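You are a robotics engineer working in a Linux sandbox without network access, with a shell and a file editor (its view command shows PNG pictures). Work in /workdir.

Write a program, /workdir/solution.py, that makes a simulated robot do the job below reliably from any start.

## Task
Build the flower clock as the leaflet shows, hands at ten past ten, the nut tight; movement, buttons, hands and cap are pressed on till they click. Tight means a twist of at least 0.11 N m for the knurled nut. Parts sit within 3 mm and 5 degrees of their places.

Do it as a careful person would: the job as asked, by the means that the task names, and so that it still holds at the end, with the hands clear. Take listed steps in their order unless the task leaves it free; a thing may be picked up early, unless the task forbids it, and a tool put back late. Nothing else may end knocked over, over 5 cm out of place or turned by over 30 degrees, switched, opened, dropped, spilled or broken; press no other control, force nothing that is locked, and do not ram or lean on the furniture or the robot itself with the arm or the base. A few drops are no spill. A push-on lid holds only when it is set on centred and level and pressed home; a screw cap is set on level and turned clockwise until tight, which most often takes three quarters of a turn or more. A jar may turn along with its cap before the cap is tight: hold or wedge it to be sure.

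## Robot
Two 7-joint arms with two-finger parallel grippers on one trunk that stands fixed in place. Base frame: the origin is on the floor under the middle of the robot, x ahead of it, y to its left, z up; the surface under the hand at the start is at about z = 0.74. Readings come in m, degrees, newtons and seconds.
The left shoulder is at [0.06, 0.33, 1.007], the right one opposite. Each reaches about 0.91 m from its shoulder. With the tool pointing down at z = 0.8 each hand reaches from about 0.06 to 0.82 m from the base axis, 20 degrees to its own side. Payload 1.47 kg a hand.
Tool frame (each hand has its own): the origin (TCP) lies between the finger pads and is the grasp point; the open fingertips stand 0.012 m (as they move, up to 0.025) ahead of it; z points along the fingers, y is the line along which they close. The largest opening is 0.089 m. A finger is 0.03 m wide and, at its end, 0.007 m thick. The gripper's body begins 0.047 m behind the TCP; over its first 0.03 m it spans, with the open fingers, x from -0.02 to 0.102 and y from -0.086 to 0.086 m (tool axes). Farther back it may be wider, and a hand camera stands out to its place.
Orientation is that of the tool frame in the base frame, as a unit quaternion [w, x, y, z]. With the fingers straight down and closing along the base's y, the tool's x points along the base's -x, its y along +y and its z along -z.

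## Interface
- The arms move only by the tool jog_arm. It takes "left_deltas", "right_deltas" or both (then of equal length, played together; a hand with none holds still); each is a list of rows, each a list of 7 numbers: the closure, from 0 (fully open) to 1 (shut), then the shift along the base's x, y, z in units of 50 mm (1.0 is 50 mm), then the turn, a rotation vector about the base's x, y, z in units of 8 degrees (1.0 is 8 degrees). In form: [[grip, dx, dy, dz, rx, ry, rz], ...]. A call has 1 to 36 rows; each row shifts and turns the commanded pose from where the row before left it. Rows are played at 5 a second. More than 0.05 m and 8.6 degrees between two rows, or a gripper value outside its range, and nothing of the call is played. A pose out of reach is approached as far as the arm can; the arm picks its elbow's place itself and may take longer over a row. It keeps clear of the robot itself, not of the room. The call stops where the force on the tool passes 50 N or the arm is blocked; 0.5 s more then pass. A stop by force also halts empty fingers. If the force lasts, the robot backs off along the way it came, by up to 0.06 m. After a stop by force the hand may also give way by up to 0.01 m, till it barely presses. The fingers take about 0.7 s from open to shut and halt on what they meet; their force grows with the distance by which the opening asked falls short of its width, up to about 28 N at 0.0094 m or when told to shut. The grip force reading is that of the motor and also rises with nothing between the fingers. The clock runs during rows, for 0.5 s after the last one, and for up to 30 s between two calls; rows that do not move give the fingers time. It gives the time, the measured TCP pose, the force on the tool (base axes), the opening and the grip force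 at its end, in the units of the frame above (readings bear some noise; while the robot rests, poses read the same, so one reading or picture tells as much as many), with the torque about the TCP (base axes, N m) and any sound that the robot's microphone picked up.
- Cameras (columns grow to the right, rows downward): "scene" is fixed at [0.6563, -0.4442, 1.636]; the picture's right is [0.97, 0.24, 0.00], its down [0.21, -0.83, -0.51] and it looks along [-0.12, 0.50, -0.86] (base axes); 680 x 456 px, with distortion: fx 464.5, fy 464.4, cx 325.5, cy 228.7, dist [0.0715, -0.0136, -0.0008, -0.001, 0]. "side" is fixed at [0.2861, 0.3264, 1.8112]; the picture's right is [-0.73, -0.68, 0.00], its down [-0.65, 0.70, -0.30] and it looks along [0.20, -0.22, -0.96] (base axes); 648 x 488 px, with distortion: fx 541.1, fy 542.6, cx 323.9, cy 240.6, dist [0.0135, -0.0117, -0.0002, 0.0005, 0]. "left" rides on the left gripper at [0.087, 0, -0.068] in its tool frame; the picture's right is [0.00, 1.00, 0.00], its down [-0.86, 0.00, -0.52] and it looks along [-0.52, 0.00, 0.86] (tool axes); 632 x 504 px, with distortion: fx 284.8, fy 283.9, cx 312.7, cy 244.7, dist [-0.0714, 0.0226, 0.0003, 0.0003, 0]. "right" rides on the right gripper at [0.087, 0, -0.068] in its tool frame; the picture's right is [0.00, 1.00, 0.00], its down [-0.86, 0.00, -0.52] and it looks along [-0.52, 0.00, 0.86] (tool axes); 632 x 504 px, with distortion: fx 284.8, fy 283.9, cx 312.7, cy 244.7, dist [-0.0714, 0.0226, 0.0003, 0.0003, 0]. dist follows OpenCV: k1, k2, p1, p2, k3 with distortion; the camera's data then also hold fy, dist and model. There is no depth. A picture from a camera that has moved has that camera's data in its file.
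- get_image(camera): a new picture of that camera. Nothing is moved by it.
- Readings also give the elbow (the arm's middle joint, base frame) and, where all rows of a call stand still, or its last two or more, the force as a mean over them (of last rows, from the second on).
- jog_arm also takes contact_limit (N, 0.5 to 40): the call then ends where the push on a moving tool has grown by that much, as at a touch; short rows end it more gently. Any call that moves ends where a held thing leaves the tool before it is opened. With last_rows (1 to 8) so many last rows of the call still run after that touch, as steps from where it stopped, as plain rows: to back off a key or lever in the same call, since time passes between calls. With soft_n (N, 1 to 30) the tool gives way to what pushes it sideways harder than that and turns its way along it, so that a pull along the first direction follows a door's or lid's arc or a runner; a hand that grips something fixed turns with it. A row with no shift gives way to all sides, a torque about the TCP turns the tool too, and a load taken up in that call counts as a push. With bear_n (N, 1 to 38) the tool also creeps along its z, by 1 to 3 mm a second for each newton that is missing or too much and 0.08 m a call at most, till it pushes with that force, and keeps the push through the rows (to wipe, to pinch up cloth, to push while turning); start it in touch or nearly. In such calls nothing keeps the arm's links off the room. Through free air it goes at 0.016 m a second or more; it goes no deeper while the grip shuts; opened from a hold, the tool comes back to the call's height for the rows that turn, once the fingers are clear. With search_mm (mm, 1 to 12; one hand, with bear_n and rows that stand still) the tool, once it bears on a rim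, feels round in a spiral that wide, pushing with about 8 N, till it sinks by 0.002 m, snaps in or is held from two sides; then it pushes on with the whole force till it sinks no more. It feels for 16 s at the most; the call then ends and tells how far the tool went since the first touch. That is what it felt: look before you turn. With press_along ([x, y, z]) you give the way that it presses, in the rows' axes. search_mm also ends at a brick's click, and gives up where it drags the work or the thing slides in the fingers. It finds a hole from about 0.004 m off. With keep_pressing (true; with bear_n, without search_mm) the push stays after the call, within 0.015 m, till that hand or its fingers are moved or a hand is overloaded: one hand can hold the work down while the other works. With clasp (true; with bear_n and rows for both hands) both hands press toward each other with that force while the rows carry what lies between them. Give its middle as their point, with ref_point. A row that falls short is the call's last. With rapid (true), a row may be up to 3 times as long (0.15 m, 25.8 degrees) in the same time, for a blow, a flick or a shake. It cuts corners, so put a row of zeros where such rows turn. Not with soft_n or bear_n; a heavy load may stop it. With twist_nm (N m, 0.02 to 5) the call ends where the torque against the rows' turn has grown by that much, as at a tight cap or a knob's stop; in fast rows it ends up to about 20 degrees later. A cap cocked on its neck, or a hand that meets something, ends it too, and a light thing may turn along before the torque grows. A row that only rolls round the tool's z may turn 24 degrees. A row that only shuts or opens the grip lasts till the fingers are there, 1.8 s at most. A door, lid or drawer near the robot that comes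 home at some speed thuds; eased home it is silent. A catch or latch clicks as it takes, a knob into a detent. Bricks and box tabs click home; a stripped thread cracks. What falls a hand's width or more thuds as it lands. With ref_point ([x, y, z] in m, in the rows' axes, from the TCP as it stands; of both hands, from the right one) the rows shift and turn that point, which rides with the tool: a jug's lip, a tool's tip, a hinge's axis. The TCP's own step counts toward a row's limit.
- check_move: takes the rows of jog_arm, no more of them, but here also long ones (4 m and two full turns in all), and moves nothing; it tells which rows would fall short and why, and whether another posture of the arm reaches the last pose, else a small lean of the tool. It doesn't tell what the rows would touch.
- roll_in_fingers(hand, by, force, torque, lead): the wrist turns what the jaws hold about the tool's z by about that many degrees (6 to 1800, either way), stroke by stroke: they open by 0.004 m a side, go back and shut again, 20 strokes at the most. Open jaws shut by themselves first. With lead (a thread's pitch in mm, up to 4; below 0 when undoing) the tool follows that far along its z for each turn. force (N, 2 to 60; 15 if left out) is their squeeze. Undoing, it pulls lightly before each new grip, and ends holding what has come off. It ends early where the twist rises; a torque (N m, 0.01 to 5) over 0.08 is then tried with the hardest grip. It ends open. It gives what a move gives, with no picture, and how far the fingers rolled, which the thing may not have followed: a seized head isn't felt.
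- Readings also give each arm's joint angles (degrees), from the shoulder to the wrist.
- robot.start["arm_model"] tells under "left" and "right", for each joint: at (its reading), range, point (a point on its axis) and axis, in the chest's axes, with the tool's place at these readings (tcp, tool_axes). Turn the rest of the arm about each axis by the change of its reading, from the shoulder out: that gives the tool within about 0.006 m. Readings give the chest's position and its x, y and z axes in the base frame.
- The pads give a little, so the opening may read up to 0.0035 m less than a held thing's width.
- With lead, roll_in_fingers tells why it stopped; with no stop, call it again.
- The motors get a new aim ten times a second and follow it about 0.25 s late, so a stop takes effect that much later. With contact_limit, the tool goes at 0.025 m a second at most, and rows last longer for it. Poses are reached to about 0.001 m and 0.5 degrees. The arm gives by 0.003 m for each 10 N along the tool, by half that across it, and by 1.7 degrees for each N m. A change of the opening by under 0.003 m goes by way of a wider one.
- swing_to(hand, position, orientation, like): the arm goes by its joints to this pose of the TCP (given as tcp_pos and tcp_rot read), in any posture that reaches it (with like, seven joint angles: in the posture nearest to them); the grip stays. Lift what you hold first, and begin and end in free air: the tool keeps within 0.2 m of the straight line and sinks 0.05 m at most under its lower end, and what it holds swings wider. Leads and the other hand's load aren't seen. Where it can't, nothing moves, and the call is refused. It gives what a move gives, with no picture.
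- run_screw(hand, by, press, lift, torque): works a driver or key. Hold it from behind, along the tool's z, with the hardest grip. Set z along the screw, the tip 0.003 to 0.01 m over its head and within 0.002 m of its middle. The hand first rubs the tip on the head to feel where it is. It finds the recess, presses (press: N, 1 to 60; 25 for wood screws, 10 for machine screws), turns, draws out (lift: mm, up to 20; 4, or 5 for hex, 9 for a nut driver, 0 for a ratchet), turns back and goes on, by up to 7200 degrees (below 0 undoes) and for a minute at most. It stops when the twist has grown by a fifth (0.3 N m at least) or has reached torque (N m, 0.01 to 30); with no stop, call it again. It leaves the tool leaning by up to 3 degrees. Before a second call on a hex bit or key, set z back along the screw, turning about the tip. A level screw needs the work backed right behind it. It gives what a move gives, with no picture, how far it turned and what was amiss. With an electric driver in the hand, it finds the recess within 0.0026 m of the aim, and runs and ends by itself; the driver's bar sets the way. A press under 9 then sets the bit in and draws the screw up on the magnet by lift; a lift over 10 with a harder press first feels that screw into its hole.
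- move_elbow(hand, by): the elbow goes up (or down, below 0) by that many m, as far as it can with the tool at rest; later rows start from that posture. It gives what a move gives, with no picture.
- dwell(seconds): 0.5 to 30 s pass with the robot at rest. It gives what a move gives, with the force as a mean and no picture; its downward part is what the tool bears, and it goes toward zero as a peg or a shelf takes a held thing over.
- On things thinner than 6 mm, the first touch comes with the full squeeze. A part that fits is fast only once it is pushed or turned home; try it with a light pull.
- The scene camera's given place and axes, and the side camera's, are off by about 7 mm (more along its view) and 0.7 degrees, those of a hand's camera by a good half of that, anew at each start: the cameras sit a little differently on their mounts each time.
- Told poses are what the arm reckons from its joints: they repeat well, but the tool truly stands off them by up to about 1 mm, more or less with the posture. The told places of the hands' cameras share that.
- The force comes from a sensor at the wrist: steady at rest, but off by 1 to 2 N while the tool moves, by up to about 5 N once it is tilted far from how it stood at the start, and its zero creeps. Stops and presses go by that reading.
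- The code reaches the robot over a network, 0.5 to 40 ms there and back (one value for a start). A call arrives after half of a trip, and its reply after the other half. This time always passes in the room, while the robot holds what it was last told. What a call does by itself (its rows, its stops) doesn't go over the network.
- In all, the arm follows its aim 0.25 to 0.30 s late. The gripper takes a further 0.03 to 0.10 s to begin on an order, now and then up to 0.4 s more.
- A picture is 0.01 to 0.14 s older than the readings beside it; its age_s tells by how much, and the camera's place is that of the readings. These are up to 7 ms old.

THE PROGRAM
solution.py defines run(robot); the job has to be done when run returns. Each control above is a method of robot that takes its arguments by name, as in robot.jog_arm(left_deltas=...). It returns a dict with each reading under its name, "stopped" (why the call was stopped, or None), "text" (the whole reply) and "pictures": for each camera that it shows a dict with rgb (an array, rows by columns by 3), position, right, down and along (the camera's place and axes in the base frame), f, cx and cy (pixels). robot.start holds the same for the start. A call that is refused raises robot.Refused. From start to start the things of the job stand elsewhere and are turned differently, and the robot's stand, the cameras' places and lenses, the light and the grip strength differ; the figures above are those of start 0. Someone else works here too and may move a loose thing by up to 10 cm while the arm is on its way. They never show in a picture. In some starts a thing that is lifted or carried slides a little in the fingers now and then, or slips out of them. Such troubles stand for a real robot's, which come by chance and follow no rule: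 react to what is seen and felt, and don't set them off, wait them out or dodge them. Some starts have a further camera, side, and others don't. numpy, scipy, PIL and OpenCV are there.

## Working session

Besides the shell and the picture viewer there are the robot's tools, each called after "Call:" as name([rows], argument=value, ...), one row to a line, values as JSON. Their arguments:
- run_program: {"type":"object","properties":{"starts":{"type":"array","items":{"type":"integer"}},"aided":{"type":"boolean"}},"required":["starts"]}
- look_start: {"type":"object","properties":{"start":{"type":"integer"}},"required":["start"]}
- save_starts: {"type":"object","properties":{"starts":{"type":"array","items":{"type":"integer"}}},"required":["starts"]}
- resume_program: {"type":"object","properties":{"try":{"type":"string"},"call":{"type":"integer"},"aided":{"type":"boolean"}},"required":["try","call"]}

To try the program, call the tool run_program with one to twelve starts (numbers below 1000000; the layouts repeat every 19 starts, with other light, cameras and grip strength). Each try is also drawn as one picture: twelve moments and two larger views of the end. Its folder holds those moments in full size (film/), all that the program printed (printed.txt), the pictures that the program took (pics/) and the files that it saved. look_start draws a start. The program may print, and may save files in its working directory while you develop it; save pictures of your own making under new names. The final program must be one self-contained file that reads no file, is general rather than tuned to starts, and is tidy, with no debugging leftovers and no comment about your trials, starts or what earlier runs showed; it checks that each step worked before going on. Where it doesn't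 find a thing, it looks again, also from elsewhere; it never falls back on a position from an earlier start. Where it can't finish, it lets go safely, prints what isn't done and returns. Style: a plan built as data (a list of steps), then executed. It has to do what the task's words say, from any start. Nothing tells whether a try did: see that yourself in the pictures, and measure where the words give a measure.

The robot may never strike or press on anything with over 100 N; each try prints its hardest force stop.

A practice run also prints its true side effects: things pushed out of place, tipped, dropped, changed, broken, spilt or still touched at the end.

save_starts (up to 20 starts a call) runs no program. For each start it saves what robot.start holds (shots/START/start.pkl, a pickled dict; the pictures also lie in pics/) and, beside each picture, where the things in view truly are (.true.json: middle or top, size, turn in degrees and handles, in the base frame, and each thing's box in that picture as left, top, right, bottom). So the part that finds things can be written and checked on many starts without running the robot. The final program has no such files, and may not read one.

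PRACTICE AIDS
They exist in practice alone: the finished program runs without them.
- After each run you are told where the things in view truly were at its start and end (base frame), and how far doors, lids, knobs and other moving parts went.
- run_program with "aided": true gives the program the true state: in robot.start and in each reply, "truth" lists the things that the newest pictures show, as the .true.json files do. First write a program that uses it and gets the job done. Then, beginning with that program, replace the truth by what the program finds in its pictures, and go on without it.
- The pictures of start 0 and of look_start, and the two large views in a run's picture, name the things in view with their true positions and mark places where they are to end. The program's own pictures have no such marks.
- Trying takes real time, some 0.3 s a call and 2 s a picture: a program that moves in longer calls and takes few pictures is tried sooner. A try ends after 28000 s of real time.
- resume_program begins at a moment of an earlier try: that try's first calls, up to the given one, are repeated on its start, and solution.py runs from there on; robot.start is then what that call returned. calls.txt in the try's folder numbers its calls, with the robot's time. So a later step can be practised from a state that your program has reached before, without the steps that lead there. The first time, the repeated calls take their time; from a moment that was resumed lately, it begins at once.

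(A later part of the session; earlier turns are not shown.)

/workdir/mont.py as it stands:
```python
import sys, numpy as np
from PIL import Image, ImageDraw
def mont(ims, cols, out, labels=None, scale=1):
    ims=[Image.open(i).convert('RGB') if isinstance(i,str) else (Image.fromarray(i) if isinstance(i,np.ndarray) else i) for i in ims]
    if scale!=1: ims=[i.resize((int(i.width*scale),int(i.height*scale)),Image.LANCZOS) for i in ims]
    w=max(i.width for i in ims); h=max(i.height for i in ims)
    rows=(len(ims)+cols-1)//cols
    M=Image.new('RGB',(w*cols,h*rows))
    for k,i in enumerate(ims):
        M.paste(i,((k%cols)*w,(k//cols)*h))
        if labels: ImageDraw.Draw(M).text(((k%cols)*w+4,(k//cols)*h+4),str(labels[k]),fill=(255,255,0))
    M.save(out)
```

```bash
cd /workdir && sed -n 1,290p src/h_builder.py
```

```text
# ---------------------------------------------------------------- doing the steps

SURVEY = [(0.42, 0.38), (0.68, 0.36), (0.40, -0.30), (0.66, -0.28), (0.64, 0.0), (0.40, 0.05)]
WIGGLES = np.array([1.2, 1.6, 2.2, 3.0]) * MM
TIGHT, WRIST_RANGE = 0.17, 150


def cheapest(options, trouble):
    """The option whose cost, its first entry, is least."""
    best = min(options, key=lambda option: option[0], default=[np.inf])
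    if best[0] == np.inf:
        raise Trouble(trouble)
    return best


class Builder:
    """Carries out steps, one arm at a time, while the other waits at the side."""

    def __init__(self, robot, plan):
        self.left, self.right = Arm(robot, "left"), Arm(robot, "right")
        self.arm = self.left
        self.scene = Scene()
        self.loose = [step.kind for step in plan]
        self.base, self.fitted = CASE, []
        self.bad_grasps = []
        self.offered = False    # whether the present step's part may have been left on its seat

    # ------------------------------------------------------------ getting about

    def use(self, arm):
        if arm is not self.arm:
            self.park()
            self.arm = arm

    def park(self, roll=0.0):
        """Takes the arm to its waiting place at the side."""
        arm = self.arm
        home = arm.upright_at(arm.home, roll)
        if not self.swing(home):
            arm.travel([arm.pose], [home])
            arm.swing(home)

    def swing(self, goal):
        """Rises, and swings to high over a goal; tells whether there was a way."""
        arm = self.arm
        start, end = (self.drawn_back(tool.shifted(UP * max(SWINGING_HEIGHT - tool.p[2], 0))) for tool in (arm.pose, goal))
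        if arm.pose.p[2] < SWINGING_HEIGHT - 5 * MM or flat(start.p - arm.pose.p) > 5 * MM:
            arm.travel([self.lifted(arm.pose)], [arm.within_reach(start)])
        return arm.swing(arm.within_reach(end))

    def lifted(self, tool):
        """A pose, raised if need be till the fingers and their load clear all that stands on the board."""
        load = self.arm.load
        points = np.vstack([finger_points(30 * MM, 0)] + ([load.pose(solid) for solid in load.kind.body] if load else []))
        mat = self.scene.mat_height if self.scene.board else NOMINAL_MAT_HEIGHT
        return self.arm.within_reach(tool.shifted(UP * max(mat + TRAVEL_HEIGHT - tool(points)[:, 2].min(), 0)))

    def drawn_back(self, tool):
        """A pose, drawn back if need be to where the tool can turn without brushing the leaflet."""
        board = self.scene.board
        return tool.shifted(-board.R[:, 0] * max(board.inverse()(tool.p)[0] - 0.08, 0)) if board else tool

    def go(self, goal):
        """Brings the tool over a goal, at the travelling height or above; a posture gone askew is set right first."""
        arm, end = self.arm, self.lifted(goal)
        for again in (False, True):
            start = self.lifted(arm.pose)
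            near = flat(end.p - start.p) < 60 * MM and np.linalg.norm(turn_of(end.R @ start.R.T)) < 20
            if again or arm.askew and not (near or arm.load):
                self.swing(end)
                start, near = arm.pose, False
            way_out, way_in = ([], []) if near else ([self.drawn_back(start)], [self.drawn_back(end)])
            if arm.travel([start, *way_out], [*way_in, end]):
                return
        raise Trouble("the arm fell short")

    def look_from(self, arm, tool):
        self.use(arm)
        arm.opening = arm.opening if arm.load else OPEN
        self.go(tool)
        return arm.look()

    # ------------------------------------------------------------ finding things

    def survey(self):
        """Looks over the table, finds where the cameras truly sit, and enters all that is seen."""
        scene, seen = self.scene, []
        for self.arm in (self.right, self.left):
            self.park(-145)
        for roll in (-145, -60, 60):
            for x, y in SURVEY:
                arm = self.left if y > 0.2 else self.right
                seen.append((arm, self.look_from(arm, arm.upright_at((x, y, 1.0), roll))))
            if scene.locate_board([view for _, view in seen]):
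                break
        else:
            raise Trouble("the work board was not found")
        for _, view in seen:
            scene.note(scene.detect(view, [DIAL, CASE]))
        mat_height = np.mean([self.calibrate(self.right, self.find(CASE)),
                              self.calibrate(self.left, self.find(DIAL)) - DIAL_STAND.p[2]])
        views = [HandView(view.picture, view.width, arm.correction) for arm, view in seen]
        scene.locate_board(views, mat_height, 0.1 * MM)
        scene.clock = self.find(CASE)
        scene.forget(scene.clock)
        for view in views:
            scene.note(scene.detect(view, [MOVEMENT]))
        for view in views:
            scene.note(scene.detect(view, self.small_kinds()))

    def calibrate(self, arm, thing):
        """Finds a camera's correction from a close picture of a large level thing; returns the thing's height."""
        kind = thing.kind
        for roll in (-135, -90, -45):
            view = self.look_from(arm, arm.upright_at(thing.pose.p + UP * (kind.height + 95 * MM), roll))
            pose = roughly(view, kind.shape, [thing.pose.shifted(UP * dz * MM) for dz in (-6, -2, 2, 6)], 25)[0]
            fit = Fit([view], kind.shape, pose, [5 * MM] * 3 + [1, 1, 2], reaches=(8, 6, 4, 3, 2, 1.5))
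            if fit.support > 0.7:
                in_camera = view.camera.inverse() * fit.pose
                arm.correction = camera_correction(view, fit.pose)
                if arm.correction:
                    thing.pose, thing.scale = (view.told * arm.correction * in_camera).levelled(), np.inf
                    return thing.pose.p[2]
            else:
                self.scene.forget(thing)
                thing = self.find(kind, thing.pose.p)
        raise Trouble(f"the {arm.hand} camera could not be calibrated")

    def small_kinds(self):
        return [kind for kind in dict.fromkeys(self.loose) if kind.radius < 20 * MM]

    def lookouts(self, near):
        """Arms and poses that between them show the whole work area, those nearest to a point first."""
        board = self.scene.board
        places = [board((x, y, 0.2)) for y in (-0.45, -0.3, -0.15, 0, 0.15, 0.3, 0.42) for x in (-0.16, 0.03, 0.15)]
        for place in sorted(places, key=lambda place: flat(place - near)):
            arm = self.arm if self.arm.load else self.left if place[1] > 0.08 else self.right
            tool = arm.upright_at(place, -120)
            if board.inverse()(place)[0] > 0.1:
                tool = Pose(place - 20 * MM * board.R[:, 0], pointing_down(180, 25))
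            if arm.strain(tool) < np.inf:
                yield arm, tool

    def find(self, kind, near=None):
        """The best-seen loose thing of a kind; if none is known, it is searched for."""
        lookouts = self.lookouts(self.arm.pose.p if near is None else near)
        while not self.scene.known(kind):
            lookout = next(lookouts, None)
            if lookout is None:
                raise Trouble(f"no {kind.name} was found")
            view = self.look_from(*lookout)
            kinds = self.small_kinds() if kind.radius < 20 * MM else [kind]
            self.scene.note(self.scene.detect(view, kinds, tumbled=BUTTONS + [kind]))
        return self.scene.known(kind)[0]

    def inspect(self, thing):
        """A thing as it lies now, seen from close by, or None; one that is tipped is seen from two places."""
        view = self.arm.look()
        thing = self.scene.review(view, self.small_kinds(), thing)
        if thing and thing.kind.round and 15 < thing.pose.tilt < 165:
            self.go(self.arm.pose.shifted((-30 * MM, 50 * MM * self.arm.side, 10 * MM)))
            views = [self.arm.look(), view]
            pose = thing.turned_over().pose if thing.pose.R[:, 2] @ (view.camera.p - thing.middle) < 0 else thing.pose
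            thing.pose = fit_freely(views, thing.kind, pose, [], (6, 4, 3, 2, 1.5)).pose
        if thing and thing.kind.round and thing.upright:
            thing.pose = thing.pose.levelled()
        return thing

    def load_solids(self, view):
        load = self.arm.load
        return [view.tool(load.pose(solid)) for solid in load.kind.body] if load else []

    def note_small_things(self, view):
        view.hidden |= view.mask(self.load_solids(view), 25)
        kinds = self.small_kinds()
        self.scene.note(self.scene.detect(view, kinds, tumbled=kinds) if kinds else [])

    def see_clock(self, view, behind=()):
        """Renews the clock's pose from a picture; tells whether it is about where it was."""
        clock, behind = self.scene.clock, [*behind, *self.load_solids(view)]
        guess = roughly(view, clock.kind.shape, [clock.pose.levelled()], 14, behind)[0]
        fit = Fit([view], clock.kind.shape, guess, [3 * MM, 3 * MM, 1.5 * MM, 0.15, 0.15, 4], behind=behind,
                  reaches=(8, 5, 3, 2, 1.5))
        if fit.support > 0.55 and fit.count > 60:
            clock.pose = fit.pose
        return clock.pose is fit.pose

    def find_clock(self):
        """Looks at the clock from above, and for it elsewhere if it is gone; returns the picture that shows it."""
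        clock = self.scene.clock
        for arm, tool in self.lookouts(clock.pose.p):
            view = self.look_from(arm, tool)
            view.hidden |= view.mask(self.load_solids(view), 3)
            for thing in self.scene.detect(view, [self.base]):
                clock.pose = thing.pose
                if self.see_clock(view):
                    return view
        raise Trouble("the clock was not found")

    def see_load(self, view):
        """Renews the held part's pose; tells whether it sits as it was taken or has slid down between the fingers."""
        load, bare, axes = self.arm.load, view.unmasked(), view.tool.R
        kind, taken = load.kind, view.tool * load.as_taken
        tilt_doubt, yaw_doubt = (0.3, 0.01) if kind.round else (1.5, 1.5)
        guess = roughly(bare, kind.shape, kind.swivelled(taken), 3)[0]
        fit = Fit([bare], kind.shape, guess, [2 * MM, 1 * MM, 0.4 * MM, 0.3, tilt_doubt, yaw_doubt], axes)
        guesses = [pose.nudged(np.r_[0, 0, 0, axes[:, 1] * tilt]) for tilt in (0, -8, 8, -16, 16) for pose in kind.swivelled(taken)]
        guess = roughly(bare, kind.shape, guesses, 24, normal=np.cross(axes[:, 1], UP))[0]
        slid = Fit([bare], kind.shape, guess, [0.6 * MM, 1 * MM, 2 * MM, 0.3, 4, yaw_doubt], axes)
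        points = np.vstack(kind.body)
        moved = np.linalg.norm(view.project(slid.pose(points)) - view.project(taken(points)), axis=1).mean()
        if moved > 4 and slid.support > max(fit.support + 0.05, 0.5):
            fit = slid
        if fit.support > 0.4:
            load.pose = view.tool.inverse() * fit.pose
        change = load.as_taken.inverse() * load.pose
        self.dbg = (round(moved, 1), round(slid.support, 2), round(fit.support, 2), fit is slid)
        return np.linalg.norm(change.p) < 3 * MM and change.tilt < 6

    # ------------------------------------------------------------ taking and leaving things

    def plan_grasp(self, thing, seat):
        def surcharge(grasp):
            like = [bad for bad in self.bad_grasps if bad.arm is grasp.arm and flat(bad.tool.p - grasp.tool.p) < 25 * MM
                    and np.linalg.norm(turn_of(bad.tool.R @ grasp.tool.R.T)) < 25]
            return 3 * (grasp.arm is not self.arm) + 6 * len(like)
        for tight in (False, True):
            planner = Planner(self.scene, thing, tight)
            grasp = planner.best_grasp((self.left, self.right), thing, seat, surcharge)
            if grasp:
                return planner, grasp
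        self.scene.forget(thing)
        raise Trouble(f"the {thing.kind.name} cannot be reached")

    def take(self, step):
        """Ends with the step's part in a hand that can fit it; an awkward one is first brought to a free spot."""
        last_seen = None
        for _ in range(12):
            thing = self.find(step.kind, last_seen)
            last_seen = thing.pose.p
            planner, grasp = self.plan_grasp(thing, step.seat)
            self.use(grasp.arm)
            if step.kind is DIAL:
                self.look_ahead(step, grasp)
            self.arm.opening = min(grasp.load.grip.width + 2 * grasp.play, OPEN)
            self.bad_grasps.append(grasp)
            self.go(cheapest(planner.viewpoints(self.arm, thing, grasp), "the part cannot be seen")[1])
            thing = self.inspect(thing)
            if thing is None:
                continue
            self.bad_grasps.pop()
            grasp = self.plan_grasp(thing, step.seat)[1]
            if grasp.arm is self.arm:
                self.grasp(thing, grasp)
                if grasp.load.grip is step.kind.grip:
                    return
                self.set_down()
        raise Trouble(f"the {step.kind.name} could not be taken")

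    def look_ahead(self, step, grasp):
        """Renews the clock's pose for a part so large that it will hide the clock."""
        if not self.see_clock(self.look_from(grasp.arm, self.fitting(step, grasp.arm, grasp.load)[0])):
            raise Trouble("the clock is not where it was")

    def grasp(self, thing, grasp):
        arm, load, grip = self.arm, grasp.load, grasp.load.grip
        self.bad_grasps.append(grasp)
        arm.opening = min(grip.width + 2 * grasp.play, OPEN)
        self.go(grasp.tool)
        arm.move(grasp.tool.shifted(UP * 14 * MM))
        lift = grip.clearance + tip_reach(grip.width) - tip_reach(arm.opening)
        by_touch = grasp.on_ground and grip.clearance < 1.5 * MM
        if arm.feel(grasp.tool.p - arm.pose.p - UP * (lift + 2.5 * MM) * by_touch):
            if arm.pose.p[2] + lift - grasp.tool.p[2] > 3.5 * MM:
                raise Trouble(f"the fingers met something over the {thing.kind.name}")
            arm.shift(UP * lift)
        elif by_touch:
            arm.move(grasp.tool)
        arm.close_on(load)
        arm.sounds.clear()
        self.bad_grasps.pop()
        self.scene.forget(thing)

    def release(self):
        arm = self.arm
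        arm.open_to(arm.load.grip.width + 7 * MM)

    def set_down(self):
```

```bash
cd /workdir && sed -n 290,540p src/h_builder.py; cat src/z_dev.py; cat dv.py; cat build.py
```

```text
    def set_down(self):
        """Leaves the held part at a spot that is seen to be free."""
        arm, load, self.offered = self.arm, self.arm.load, False
        for _ in range(3):
            options = ((cost + abs(arm.spin_to(tool)) / 50, tool) for cost, tool in Planner(self.scene).set_downs(arm, load))
            tool = cheapest(options, "no place is free")[1]
            self.go(tool)
            self.note_small_things(arm.look())
            if all(flat(thing.middle - tool(load.pose.p)) > 40 * MM for thing in self.scene.things):
                break
        arm.move(tool.shifted(UP * 20 * MM))
        arm.feel(-UP * 26 * MM, step=3 * MM)
        thing = Thing(load.kind, arm.pose * load.pose, score=2.0)
        thing.pose = thing.pose.levelled() if thing.pose.tilt < 45 else thing.pose
        self.release()
        self.scene.things.append(thing)

    # ------------------------------------------------------------ fitting them

    def gap(self, target):
        """How high the held part is over its place on the clock."""
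        return (self.arm.pose * self.arm.load.pose).p[2] - (self.scene.clock.pose * target).p[2]

    def line_up(self, target, within):
        """Moves the held part, at its height, till the camera shows it nearly over its place; returns the shift
        that is still to be made."""
        arm, kind = self.arm, self.arm.load.kind
        for last in (False, False, True):
            view = arm.look()
            if not self.see_load(view) and not kind.grip.gentle:
                raise Trouble(f"the {kind.name} has slid in the fingers")
            if kind is not DIAL and not self.see_clock(view):
                raise Trouble("the clock is not where it was")
            place, held = self.scene.clock.pose * target, arm.pose * arm.load.pose
            shift, rotation = (place.p - held.p) * (1, 1, 0), turn_of(place.R @ held.R.T)
            rotation *= np.linalg.norm(rotation) > (2 if kind.round else 0.8 if kind.radius > 20 * MM else 1.3)
            if last or flat(shift) < within and not rotation.any():
                return shift
            arm.move(held.nudged(np.r_[shift, rotation]) * arm.load.pose.inverse())

    def fitting(self, step, arm, load):
        """The pose in which an arm best puts its load on, and the load's place on the clock then."""
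        def effort(tool):
            return abs(arm.roll_at(tool) * arm.side - 120) / 15 if step.kind is NUT else abs(arm.spin_to(tool)) / 50
        options = Planner(self.scene).fittings(arm, load, step.seat)
        return cheapest(((cost + effort(tool), tool, target) for cost, tool, target in options),
                        f"the place of the {step.name} cannot be reached")[1:]

    def bring(self, step):
        """Brings the held part to just over the start of its close fit; returns its place on the clock."""
        arm = self.arm
        tool, target = self.fitting(step, arm, arm.load)
        self.offered = True
        self.go(tool)
        aside = self.line_up(target, 6 * MM)
        if arm.feel(-UP * (self.gap(target) - step.entry - 2.5 * MM), step=5 * MM, aside=aside):
            arm.shift(UP * 3 * MM)
        return target

    def lower(self, step, target):
        """Lowers the held part till it rests on its seat, feeling round for the way if it rests too high."""
        arm = self.arm
        tips = arm.pose(finger_points(arm.width, 0))[:, 2].min()
        rest = step.rest + max((arm.pose * arm.load.pose).p[2] - tips, 0)

        def settles(aside=None):
            if not arm.clicked and not arm.feel(-UP * (self.gap(target) - rest + 5 * MM), step.touch, aside=aside):
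                raise Trouble(f"nothing was felt under the {step.name}")
            return arm.clicked or self.gap(target) < rest + max(2 * MM, (step.entry - rest) / 2)

        for radius in WIGGLES:
            if settles(self.line_up(target, 1.2 * MM)):
                return
            arm.wiggle(radius, min(step.touch, 3))
            if settles():
                return
            if arm.caught():
                break
        raise Trouble(f"the {step.name} would not go on")

    def lay(self, step, target):
        """Nothing is to be done: the part rests on its seat."""

    def press(self, step, target):
        """Presses the part home till it clicks, with a light rub in between; a click unheard is felt by a pull."""
        arm = self.arm
        for share, rub in [(0.5, 0), (1.0, 1.2), (1.5, 1.6), (1.5, 0)]:
            if not arm.clicked:
                arm.feel(arm.downward * (2 * GIVE * share * step.force + 2 * MM), share * step.force)
            if rub and not arm.clicked:
                arm.wiggle(rub * MM, 3)
        if not (arm.clicked or arm.caught()):
            raise Trouble(f"the {step.name} did not click")

    def screw(self, step, target):
        """Runs the nut down stroke by stroke, leaning on it so that the case cannot turn along, and tightens it."""
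        arm = self.arm
        for _ in range(16):
            arm.shift(arm.downward * GIVE * step.force)
            stroke = arm.rows(rotation=-UP * (WRIST_RANGE + arm.side * arm.roll), turn_step=20)
            tight = arm.play(stroke, twist_nm=0.06) and self.tighten(step)
            arm.ease()
            if tight:
                return
            self.regrip(target)
        raise Trouble("the nut did not come tight")

    def tighten(self, step):
        """Turns in small steps till the twist is enough; gives up if the wrist's range ends or the twist fades."""
        arm, twists = self.arm, []
        while arm.side * arm.roll > -WRIST_RANGE - 10 and len(twists) < 24:
            slipping = len(twists) > 3 and 0.07 < twists[-1] < twists[-4] + 0.02
            wanted = 2.5 * step.force if slipping else 1.5 * step.force
            arm.shift(arm.downward * GIVE * max(wanted - (arm.push - arm.free_push), 0))
            arm.play(arm.rows(rotation=-UP * 5, turn_step=3) + arm.rows() * 4)
            twists.append(arm.twist - arm.free_twist)
            if twists[-1] > TIGHT and np.mean(twists[-2:]) > 0.8 * TIGHT:
                return True
            if len(twists) > 4 and max(twists[-4:]) < 0.05:
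                break
        return False

    def regrip(self, target):
        """Lets the nut go, winds the wrist back, and grips the nut again on its axis."""
        arm, grip = self.arm, self.arm.load.grip
        arm.open_to(grip.width + 10 * MM)
        arm.play(arm.rows(rotation=UP * (WRIST_RANGE - arm.side * arm.roll), turn_step=23) + arm.rows() * 2)
        nut = self.scene.clock.pose * target
        if not self.see_clock(arm.look(), [nut(solid * (1, 1, 1.6)) for solid in NUT.body]):
            raise Trouble("the clock is not where it was")
        nut = self.scene.clock.pose * target
        tool = Pose(nut.p + UP * (grip.clearance + tip_reach(grip.width)), pointing_down(tool_yaw(arm.pose)))
        arm.move(tool)
        arm.close_on(Load(NUT, grip, tool.inverse() * nut))

    # ------------------------------------------------------------ checking

    def seen_at(self, view, step, height):
        """The step's part as a picture shows it at about a height over its seat."""
        clock, kind = self.scene.clock, step.kind
        place = (clock.pose * step.seat).shifted(UP * height)
        behind = [solid for solid in clock.body if solid[:, 2].max() > place.p[2] + kind.height + 1 * MM]
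        spread = [0.5 * MM, 0.5 * MM, 2 * MM, 0.01, 0.01, 0.01 if kind.round else 4]
        reaches = (8, 5, 3, 2, 1.5) if kind.radius > 20 * MM else (4, 3, 2, 1.5)
        place = roughly(view, kind.shape, kind.swivelled(place), 2, behind)[0] if kind.swivel else place
        return judge(view, kind, Fit([view], kind.shape, place, spread, behind=behind, reaches=reaches), behind)

    def on_seat(self, step, heights=(0,)):
        """The step's part, if it is seen on its seat or at one of the heights over it."""
        arm, clock = self.arm, self.scene.clock
        for turned in (0, 70, 70):
            place = clock.pose * step.seat
            spin = -turned * arm.side * np.sign(arm.roll)
            self.go(Pose(place.p if turned else arm.pose.p, turn(UP * spin) @ arm.pose.R))
            view = arm.look()
            if step.kind is DIAL or self.see_clock(view, [place(solid) for solid in step.kind.body]):
                seen = max((self.seen_at(view, step, height) for height in heights), key=lambda thing: thing.score)
                if seen.score > 0.75 * FOUND and flat(seen.pose.p - (clock.pose * step.seat).p) < 2.5 * MM:
                    return seen
        return None

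    def confirm(self, step, seen):
        """Whether the step's part, as seen, is in its place; if so, it is taken for a part of the clock."""
        if seen is None:
            return False
        miss, loose = (self.scene.clock.pose * step.seat).inverse() * seen.pose, step.fasten is Builder.lay
        if loose and abs(miss.p[2]) > 3.5 * MM or abs(miss.yaw) > (3 if loose else 5):
            return False
        self.add_to_clock(step.kind, seen.pose if step.kind is DIAL else seen.pose * Pose(-miss.p))
        return True

    def add_to_clock(self, kind, pose):
        clock = self.scene.clock
        if kind is DIAL:
            below = pose.inverse() * clock.pose
            self.fitted = [(CASE, below)] + [(part, below * seat) for part, seat in self.fitted]
            self.base, clock.pose = DIAL, pose
        else:
            self.fitted.append((kind, clock.pose.inverse() * pose))
        clock.kind = assembly(self.base, self.fitted)
        self.loose.remove(kind)

    def let_go(self):
        """Leaves what the hand holds at a free spot, or where it is if it is fast there, and raises the hand."""
        arm = self.arm
        if arm.load and not arm.caught():
            self.set_down()
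        arm.open_to(min(arm.width + 8 * MM, OPEN))
        self.go(arm.pose)

    def take_in_place(self, step, thing):
        """Grips the step's part where it was left, on or over its seat."""
        planner = Planner(self.scene)
        options = planner.grasps(self.arm, thing, step.kind.grip)
        grasp = cheapest(options, f"the {step.name} cannot be reached")[1]
        self.grasp(thing, grasp)

    def over_seat(self, step):
        """An arm and a pose from which it sees the step's seat."""
        place = self.scene.clock.pose * step.seat
        options = [(arm.strain(tool) + 3 * (arm is not self.arm), arm, tool)
                   for arm in (self.left, self.right) for lean in (0, 24)
                   for tool in [Pose(place.p, pointing_down(azimuth(place.p - arm.shoulder) + 180, lean))]]
        return cheapest(options, f"the place of the {step.name} cannot be reached")[1:]

    def carry_out(self, step):
        """Does one step, in several attempts if need be; tells whether it is done."""
        fast, self.offered = False, False
        for attempt in range(8):
            try:
                seen = None
                if attempt:
                    self.let_go()
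                    overview = self.find_clock()
                    if self.offered:
                        self.look_from(*self.over_seat(step))
                        seen = self.on_seat(step, np.arange(0, 21, 4) * MM)
                    if fast and self.confirm(step, seen):
                        return True
                    if not seen:
                        self.note_small_things(overview)
                fast, target = step.fasten is Builder.lay, step.seat
                if seen:
                    self.take_in_place(step, seen)
                else:
                    self.take(step)
                    target = self.bring(step)
                self.lower(step, target)
                step.fasten(self, step, target)
                fast = True
                self.release()
                if self.confirm(step, self.on_seat(step)):
                    return True
                print(f"{step.name}: it is not seen in its place")
            except (Trouble, self.arm.robot.Refused) as trouble:
                print(f"{step.name}: {trouble}")
        return False

    def withdraw(self):
        """Empties the hand and takes it clear of the work."""
        for _ in range(3):
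            try:
                self.let_go()
                return self.park()
            except (Trouble, self.arm.robot.Refused) as trouble:
                print(trouble)


# ================================================================ DEV ONLY
import pickle, io, zlib, base64, time, traceback, functools, sys
np.set_printoptions(precision=2, suppress=True, linewidth=250)
_ALLK = [DIAL, CASE, MOVEMENT, RUBBER_WASHER, BRASS_WASHER, NUT, CAP, HOUR_HAND, MINUTE_HAND] + BUTTONS
_IDS = {}
for _k in _ALLK:
    _IDS['K' + _k.name] = _k
    for _a in ('grip', 'carry'):
        if getattr(_k, _a): _IDS[_a + _k.name] = getattr(_k, _a)
_BYID = {id(v): k for k, v in _IDS.items()}
_CLS = {n: globals()[n] for n in ('Builder', 'Arm', 'Scene', 'Thing', 'Pose', 'Load', 'Grasp', 'Kind', 'Grip')}
class _P(pickle.Pickler):
    light = False
    def persistent_id(s, o):
        if isinstance(o, Tap): return 'robot'
        if isinstance(o, type) and o.__name__ in _CLS: return 'C' + o.__name__
        if s.light and isinstance(o, np.ndarray) and o.size > 100000: return 'big'
        return _BYID.get(id(o))
class _U(pickle.Unpickler):
    robot = big = None
    def persistent_load(s, k): return s.robot if k == 'robot' else s.big if k == 'big' else _CLS[k[1:]] if k[0] == 'C' else _IDS[k]
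def dumps(o, light=False):
    f = io.BytesIO(); p = _P(f); p.light = light; p.dump(o); return zlib.compress(f.getvalue())
def loads(b, robot=None, big=None):
    u = _U(io.BytesIO(zlib.decompress(b))); u.robot = robot; u.big = big; return u.load()
_LOG = [None]
def log(*a):
    if _LOG[0]: print(*a, file=_LOG[0], flush=True)
def mm(p): return '(' + ' '.join(f'{x * 1000:.1f}' for x in p) + ')'
def ps(p): return f'{mm(p.p)} y{p.yaw:.1f} t{p.tilt:.1f}'
def where():
    f, out = sys._getframe(2), []
    while f:
        if f.f_code.co_name not in ('_co', 'play', 'call', 'wrapped', 'run', 'carry_out', '<module>') and f.f_globals is globals(): out.append(f.f_code.co_name)
        f = f.f_back
    return '.'.join(out[::-1][-4:])
class Tap:
    def __init__(s, robot, calls=0):
        s.r, s.start, s.Refused, s.calls, s.builder, s.t, s.pics = robot, robot.start, robot.Refused, calls, None, 0, 0
    def __getattr__(s, name):
        def call(**k):
            if name == 'get_image' and s.builder: open(f'look{s.calls + 1}.z', 'wb').write(dumps(s.builder, True))
            s.calls += 1
            try: r = getattr(s.r, name)(**k)
            except s.Refused as e:
                log(s.calls, name, 'REFUSED', e); raise
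            h = k.get('hand') or k.get('camera') or ('left' if 'left_deltas' in k else 'right')
            s.t = r.get('time', s.t); s.pics += name == 'get_image'
            rows = np.array(k.get(h + '_deltas', np.zeros((0, 7))))
            what = f'{len(rows)}r d{mm(rows[:, 1:4].sum(0) * .05)} a{np.linalg.norm(rows[:, 4:].sum(0)) * 8:.0f}' if len(rows) else f'{name} #{s.pics}'
            lim = {a: round(b, 2) if isinstance(b, float) else b for a, b in k.items() if not a.endswith('deltas') and name == 'jog_arm'}
            if name == 'get_image':
                log(s.calls, h[0], where(), what)
                if r.get('truth'):
                    s.truth = r['truth']; pickle.dump(r['truth'], open(f'truth{s.calls}.pk', 'wb'))
            else:
                log(f"{s.calls} {s.t:.0f}s {h[0]} {where()} {what} {lim or ''} -> {mm(r[h + '_tcp_pos'])} F{r[h + '_wrist_force']} Tz{r[h + '_ft_torque'][2]} w{r[h + '_gripper_width'] * 1000:.1f} g{r[h + '_grasp_force']} q{r[h + '_joint angles'][2]:.0f},{r[h + '_joint angles'][6]:.0f}", str(r.get('stopped') or '')[:60], r.get('heard') or '')
            return r
        return call
def spy(cls, name, tell):
    if not hasattr(cls, name): return
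    f = getattr(cls, name)
    @functools.wraps(f)
    def wrapped(s, *a, **k):
        t = time.process_time()
        try: r = f(s, *a, **k)
        except Trouble as e:
            log(f'   {name}: TROUBLE {e}'); raise
        try: log(f'   {name} {time.process_time() - t:.1f}s:', tell(s, r, *a, **k))
        except Exception as e: log(f'   {name} (tell failed {e!r})')
        return r
    setattr(cls, name, wrapped)
_LASTFIT = [None]
_fit_init = Fit.__init__
def _fi(s, *a, **k):
    _fit_init(s, *a, **k); _LASTFIT[0] = s
Fit.__init__ = _fi
def lf(): f = _LASTFIT[0]; return f'[sup {f.support:.2f} n{f.count} b{f.bloom:.2f}]'
def th(t): return t and f'{t.kind.name} {ps(t.pose)} s{t.score:.2f}'
def gs(g): return f'{g.arm.hand} {"grip" if g.load.grip is g.load.kind.grip else "CARRY"} {mm(g.tool.p)} yaw {wrap(tool_yaw(g.tool)):.0f} lean {180 - g.tool.tilt:.0f} in{mm(g.load.pose.p)} ground {g.on_ground} play {g.play}'
spy(Builder, 'see_clock', lambda s, r, *a, **k: f'{r} {ps(s.scene.clock.pose)} {lf()}')
spy(Builder, 'see_load', lambda s, r, v: f'{r} d{mm(s.arm.load.pose.p - s.arm.load.as_taken.p)} t{(s.arm.load.as_taken.inverse() * s.arm.load.pose).tilt:.1f} y{(s.arm.load.as_taken.inverse() * s.arm.load.pose).yaw:.1f} world {ps(v.tool * s.arm.load.pose)} {[float(x) for x in s.dbg]}')
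spy(Builder, 'seen_at', lambda s, r, v, st, h: f'{th(r)} miss {ps((s.scene.clock.pose * st.seat).inverse() * r.pose)} {lf()}')
spy(Builder, 'inspect', lambda s, r, t: f'{th(t)} -> {th(r)}')
spy(Builder, 'plan_grasp', lambda s, r, t, *a: f'{th(t)}: {gs(r[1])}')
spy(Builder, 'calibrate', lambda s, r, arm, t: f'{th(t)} corr {mm(arm.correction.p)} {turn_of(arm.correction.R)}')
spy(Builder, 'survey', lambda s, r: f'board {ps(s.scene.board)} leaflet {ps(s.scene.leaflet)} clock {ps(s.scene.clock.pose)}\n' + '\n'.join('      ' + th(t) for t in s.scene.things))
spy(Builder, 'gap', lambda s, r, t: f'{r * 1000:.1f} off {mm((s.arm.pose * s.arm.load.pose).p - (s.scene.clock.pose * t).p)}')
spy(Scene, 'locate_board', lambda s, r, *a: f'{ps(s.board)} {lf()}')
RESUME = None
UNTIL = 99
_carry = Builder.carry_out
def _co(s, step):
    tap = s.left.robot; i = [p.name for p in make_plan()].index(step.name)
    if i >= UNTIL: return False
    open(f'step{i}.z', 'wb').write(dumps((s, tap.calls, i)))
    log(f'=== step {i} {step.name} after call {tap.calls}'); t, c = tap.t, tap.calls
    r = _carry(s, step)
    _TIMES.append(f'{i}:{tap.t - t:.0f}' + ('' if r else '!'))
    return r
Builder.carry_out = _co
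_TIMES = []
_run, _plan, _binit, _survey = run, make_plan, Builder.__init__, Builder.survey
def run(robot):
    global make_plan
    import os
    _LOG[0] = open('log.txt', 'w'); tap = Tap(robot); t0 = time.time(); first = [0]
    def init(s, robot, plan):
        _binit(s, robot, plan); tap.builder = s
        if RESUME:
            b, tap.calls, i = loads(base64.b64decode(RESUME), tap)
            s.__dict__.update(b.__dict__); del plan[:i]
    Builder.__init__ = init
    if RESUME: Builder.survey = lambda s: None
    try: _run(tap)
    except Exception:
        print(traceback.format_exc()[-1200:]); log(traceback.format_exc())
    print(f'sim {tap.t:.0f}s real {time.time() - t0:.0f}s cpu {time.process_time():.0f}s calls {tap.calls} pics {tap.pics}', ' '.join(_TIMES))
"""dev: reload a look from a run"""
from lab import *
exec(open('/workdir/src/z_dev.py').read().split('_LOG = [None]')[0]+"\nclass Tap: pass\n")
def look(run,call):
    b=loads(open(f'/workdir/runs/{run}/look{call}.z','rb').read())
    k=[int(l.split('#')[1]) for l in open(f'/workdir/runs/{run}/log.txt') if l.startswith(f'{call} ') and 'get_image' in l][0]
    f=sorted((x for x in glob.glob(f'/workdir/runs/{run}/pics/*.png') if '/000_' not in x),key=lambda x:int(x.split('/')[-1].split('_')[0]))
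    f=f[k-1+len(f)-sum('get_image' in l for l in open(f'/workdir/runs/{run}/log.txt'))]
    j=json.load(open(f[:-4]+'.json')); j['rgb']=cv2.imread(f)[...,::-1]
    return b,HandView(j,b.arm.width,b.arm.correction)
def mm(p): return '(' + ' '.join(f'{x * 1000:.1f}' for x in p) + ')'
def ps(p): return f'{mm(p.p)} y{p.yaw:.1f} t{p.tilt:.1f}'
_look=look
def look(run,call):
    b,v=_look(run,call); sc=b.scene
    if sc.leaflet:
        x, y, _ = np.moveaxis(sc.leaflet.inverse()(GRID), -1, 0); depth, half_width, top = LEAFLET[3]
        sc.fixed = stamp((sc.leaflet.p[2] + np.maximum(1 - abs(x / depth - 1), 0) * top * (abs(y) < half_width)).astype(np.float32), map(sc.board, [MAT] + FIXTURES))
    return b,v
def crop(v,solids,at,r=60,size=300):
    uv=v.project(at).astype(int); bx=[max(uv[0]-r,0),max(uv[1]-r,0),uv[0]+r,uv[1]+r]
    return cv2.resize(draw(v,solids,size,box=bx),(size,size))
def show(ims,n=5,f='v/a.png'):
    ims=list(ims); ims+=[ims[0]*0]*(-len(ims)%n if len(ims)>n else 0)
    cv2.imwrite('/workdir/'+f,np.vstack([np.hstack(ims[i:i+n]) for i in range(0,len(ims),n)])[...,::-1])
def refix(sc):
    x, y, _ = np.moveaxis(sc.leaflet.inverse()(GRID), -1, 0); depth, half_width, top = LEAFLET[3]
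    sc.fixed = stamp((sc.leaflet.p[2] + np.maximum(1 - abs(x / depth - 1), 0) * top * (abs(y) < half_width)).astype(np.float32), map(sc.board, [MAT] + FIXTURES))
def step(run,n):
    b,_,_=loads(open(f'/workdir/runs/{run}/step{n}.z','rb').read()); return b
"""python build.py [final] [until=N] [resume=runs/xxx:step]"""
import sys,glob,base64,zlib,re
a=dict(x.split('=') if '=' in x else (x,1) for x in sys.argv[1:])
src=''.join(open(f).read() for f in sorted(glob.glob('/workdir/src/[a-y]_*.py')))
if 'final' not in a:
    d=open('/workdir/src/z_dev.py').read()
    if 'until' in a: d=d.replace('UNTIL = 99','UNTIL = '+a['until'])
    if 'resume' in a:
        r,s=a['resume'].split(':'); 
        f=[f for f in (f'{r}/st/step{s}.z',f'{r}/step{s}.z') if glob.glob(f)][0]
        d=d.replace('RESUME = None','RESUME = '+repr(base64.b64encode(open(f,'rb').read())))
        print([l for l in open(r+'/log.txt') if l.startswith(f'=== step {s} ')])
    src+=d
    if 'exp' in a: src+=open(a['exp']).read()
compile(src,'solution.py','exec'); open(a.get('out','/workdir/solution.py'),'w').write(src); print(len(src.splitlines()),'lines')
```

```bash
cd /workdir && ls runs | tail -12; cat lab.py; cat L; ls runs/021_start8 | grep -v '^look\|^truth' | head -40; ls runs/021_start8/pics | wc -l; python - <<'E'
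import pickle,glob
f=sorted(glob.glob('runs/021_start8/truth*.pk'))[0]
t=pickle.load(open(f,'rb')); print(f); print(t if not isinstance(t,dict) else {k:v for k,v in list(t.items())[:1]})
E
```

```text
020_start0
020_start1
020_start4
020_start7
021_start10
021_start11
021_start12
021_start14
021_start16
021_start6
021_start8
021_start9
"""dev helpers on top of the src modules"""
import sys,glob,json,pickle,time,os
sys.path.insert(0,'/workdir')
for _f in sorted(glob.glob('/workdir/src/[a-y]_*.py')): exec(compile(open(_f).read(),_f,'exec'))
from geo import load_cam
from mont import mont
np.set_printoptions(precision=4,suppress=True,linewidth=200)
def fixpose(f): return Pose(f[:3],turn(f[3:]))
def pics14(s): return sorted(x for x in glob.glob(f'/workdir/runs/014_start{s}/pics/*.png') if '/000_' not in x)
def truth(s): 
    T={}
    for f in glob.glob(f'/workdir/shots/{s}/pics/*.true.json'):
        for t in json.load(open(f))['things']: T[(t['name'],tuple(t['centre']))]=t
    return list(T.values())
def dial_xy(s): return np.array([t for t in truth(s) if 'dial' in t['name']][0]['centre'][:2])
def draw(v,solids,size=500,pad=10,behind=(),box=None):
    P,uv,n=v.outline(solids,behind)
    if len(uv)==0: return np.zeros((50,50,3),np.uint8)
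    lo=np.maximum(uv.min(0)-pad,0).astype(int); hi=np.minimum(uv.max(0)+pad,v.rgb.shape[1::-1]).astype(int)
    if box is not None: lo,hi=np.array(box[:2]),np.array(box[2:])
    k=size/max(hi-lo)
    im=cv2.resize(v.rgb[lo[1]:hi[1],lo[0]:hi[0]],None,fx=k,fy=k,interpolation=cv2.INTER_CUBIC)
    if im.mean()<90: im=(255*(im/255.)**.6).astype(np.uint8)
    for p in uv: cv2.circle(im,tuple(((p-lo+.5)*k-.5).round().astype(int).tolist()),1 if k>3 else 0,(255,0,0),-1)
    return im
def ortho(v,pose,z,half,res,c=(0,0)):
    n=int(2*half/res); g=(np.arange(n)-(n-1)/2)*res
    X=c[0]-g[:,None]+0*g[None]; Y=c[1]-g[None]+0*g[:,None]
    return sample(v.rgb,v.project(pose(np.dstack([X,Y,np.full_like(X,z)]))),cv2.INTER_CUBIC)
def grid(im,half,res,step=.01,c=(0,0)):
    im=im.copy(); n=im.shape[0]
    for k in np.arange(-20,21):
        for ax in (0,1):
            i=int(round((n-1)/2-(k*step-c[ax])/res))
            if 0<=i<n:
                if ax==0: im[i,::4]=(255,0,0) if k==0 else (0,0,255)
                else: im[::4,i]=(255,0,0) if k==0 else (0,0,255)
    return im
#!/bin/bash
# L run_start pattern [before] [after] [matches]: log excerpts
grep -v "get_image" runs/$1/log.txt | sed -E 's/stopped in row ([0-9]*) \([a-z]* hand\): /STOP\1 /; s/contact_limit/cl/; s/ [0-9]\.[0-9]s:/:/; s/the force on the tool changed.{0,3}//; s/ a0 / /; s/ Tz-?0\.0[01]? / /; s/ +/ /g; s/\{.cl.: ([0-9.]*)\}/cl\1/; s/, /,/g; s/(take|lower|go|let_go)\.//g' | grep -v -E "${X:-^$}" | grep -E -m${5:-1} -B${3:-5} -A${4:-5} "$2" | cut -c1-${W:-150}
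calls.txt
film
film.png
log.txt
pics
printed.txt
solution.py
step0.z
step1.z
step10.z
step11.z
step12.z
step13.z
step14.z
step15.z
step16.z
step17.z
step2.z
step3.z
step4.z
step5.z
step6.z
step7.z
step8.z
step9.z
224
runs/021_start8/truth101.pk
[{'name': 'rubber washer', 'centre': [0.592, 0.02, 0.774], 'size': [0.026, 0.026, 0.002], 'yaw': -90.0, 'tilt': 0, 'foot_top_z': [0.773, 0.775]}, {'name': 'brass washer', 'centre': [0.542, 0.165, 0.758], 'size': [0.022, 0.022, 0.002], 'yaw': -90.0, 'tilt': 0, 'foot_top_z': [0.757, 0.759]}, {'name': 'clock dial', 'centre': [0.591, 0.021, 0.777], 'size': [0.19, 0.19, 0.017], 'yaw': -90.0, 'tilt': 0, 'foot_top_z': [0.768, 0.785]}, {'name': 'clock movement', 'centre': [0.598, 0.02, 0.782], 'size': [0.056, 0.068, 0.05], 'yaw': -90.0, 'tilt': 0, 'foot_top_z': [0.757, 0.807]}, {'name': 'knurled nut', 'centre': [0.602, 0.165, 0.753], 'size': [0.025, 0.025, 0.008], 'yaw': -90.0, 'tilt': 0, 'foot_top_z': [0.749, 0.757]}, {'name': 'purple flower button', 'centre': [0.473, 0.085, 0.754], 'size': [0.024, 0.024, 0.01], 'yaw': -177.0, 'tilt': 0, 'foot_top_z': [0.749, 0.759]}, {'name': 'yellow flower button', 'centre': [0.454, -0.242, 0.754], 'size': [0.024, 0.024, 0.01], 'yaw': 76.0, 'tilt': 0, 'foot_top_z': [0.749, 0.759]}, {'name': 'pink flower button', 'centre': [0.668, -0.387, 0.754], 'size': [0.024, 0.024, 0.01], 'yaw': 155.0, 'tilt': 0, 'foot_top_z': [0.749, 0.759]}, {'name': 'blue flower button', 'centre': [0.412, 0.072, 0.745], 'size': [0.024, 0.024, 0.01], 'yaw': -85.0, 'tilt': 0, 'foot_top_z': [0.74, 0.75]}, {'name': 'purple flower button', 'centre': [0.496, -0.357, 0.754], 'size': [0.024, 0.024, 0.01], 'yaw': -99.0, 'tilt': 0, 'foot_top_z': [0.749, 0.759]}, {'name': 'yellow flower button', 'centre': [0.436, -0.295, 0.751], 'size': [0.024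, 0.024, 0.01], 'yaw': -166.0, 'tilt': 35, 'foot_top_z': [0.739, 0.764]}, {'name': 'pink flower button', 'centre': [0.611, -0.366, 0.754], 'size': [0.024, 0.024, 0.01], 'yaw': 94.0, 'tilt': 0, 'foot_top_z': [0.749, 0.759]}, {'name': 'blue flower button', 'centre': [0.555, -0.233, 0.754], 'size': [0.024, 0.024, 0.01], 'yaw': -72.0, 'tilt': 0, 'foot_top_z': [0.749, 0.759]}, {'name': 'purple flower button', 'centre': [0.42, -0.362, 0.745], 'size': [0.024, 0.024, 0.01], 'yaw': 152.0, 'tilt': 180, 'foot_top_z': [0.74, 0.75]}, {'name': 'yellow flower button', 'centre': [0.418, -0.143, 0.745], 'size': [0.024, 0.024, 0.01], 'yaw': 178.0, 'tilt': 0, 'foot_top_z': [0.74, 0.75]}, {'name': 'pink flower button', 'centre': [0.411, -0.056, 0.745], 'size': [0.024, 0.024, 0.01], 'yaw': 109.0, 'tilt': 0, 'foot_top_z': [0.74, 0.75]}]
```

```bash
cd /workdir; ls shots | head -30; df -h . | tail -1
```

```text
0
1
10
11
12
13
14
15
16
17
18
2
3
4
5
6
7
8
9
/dev/vda        252G  3.2G   79G   4% /
```

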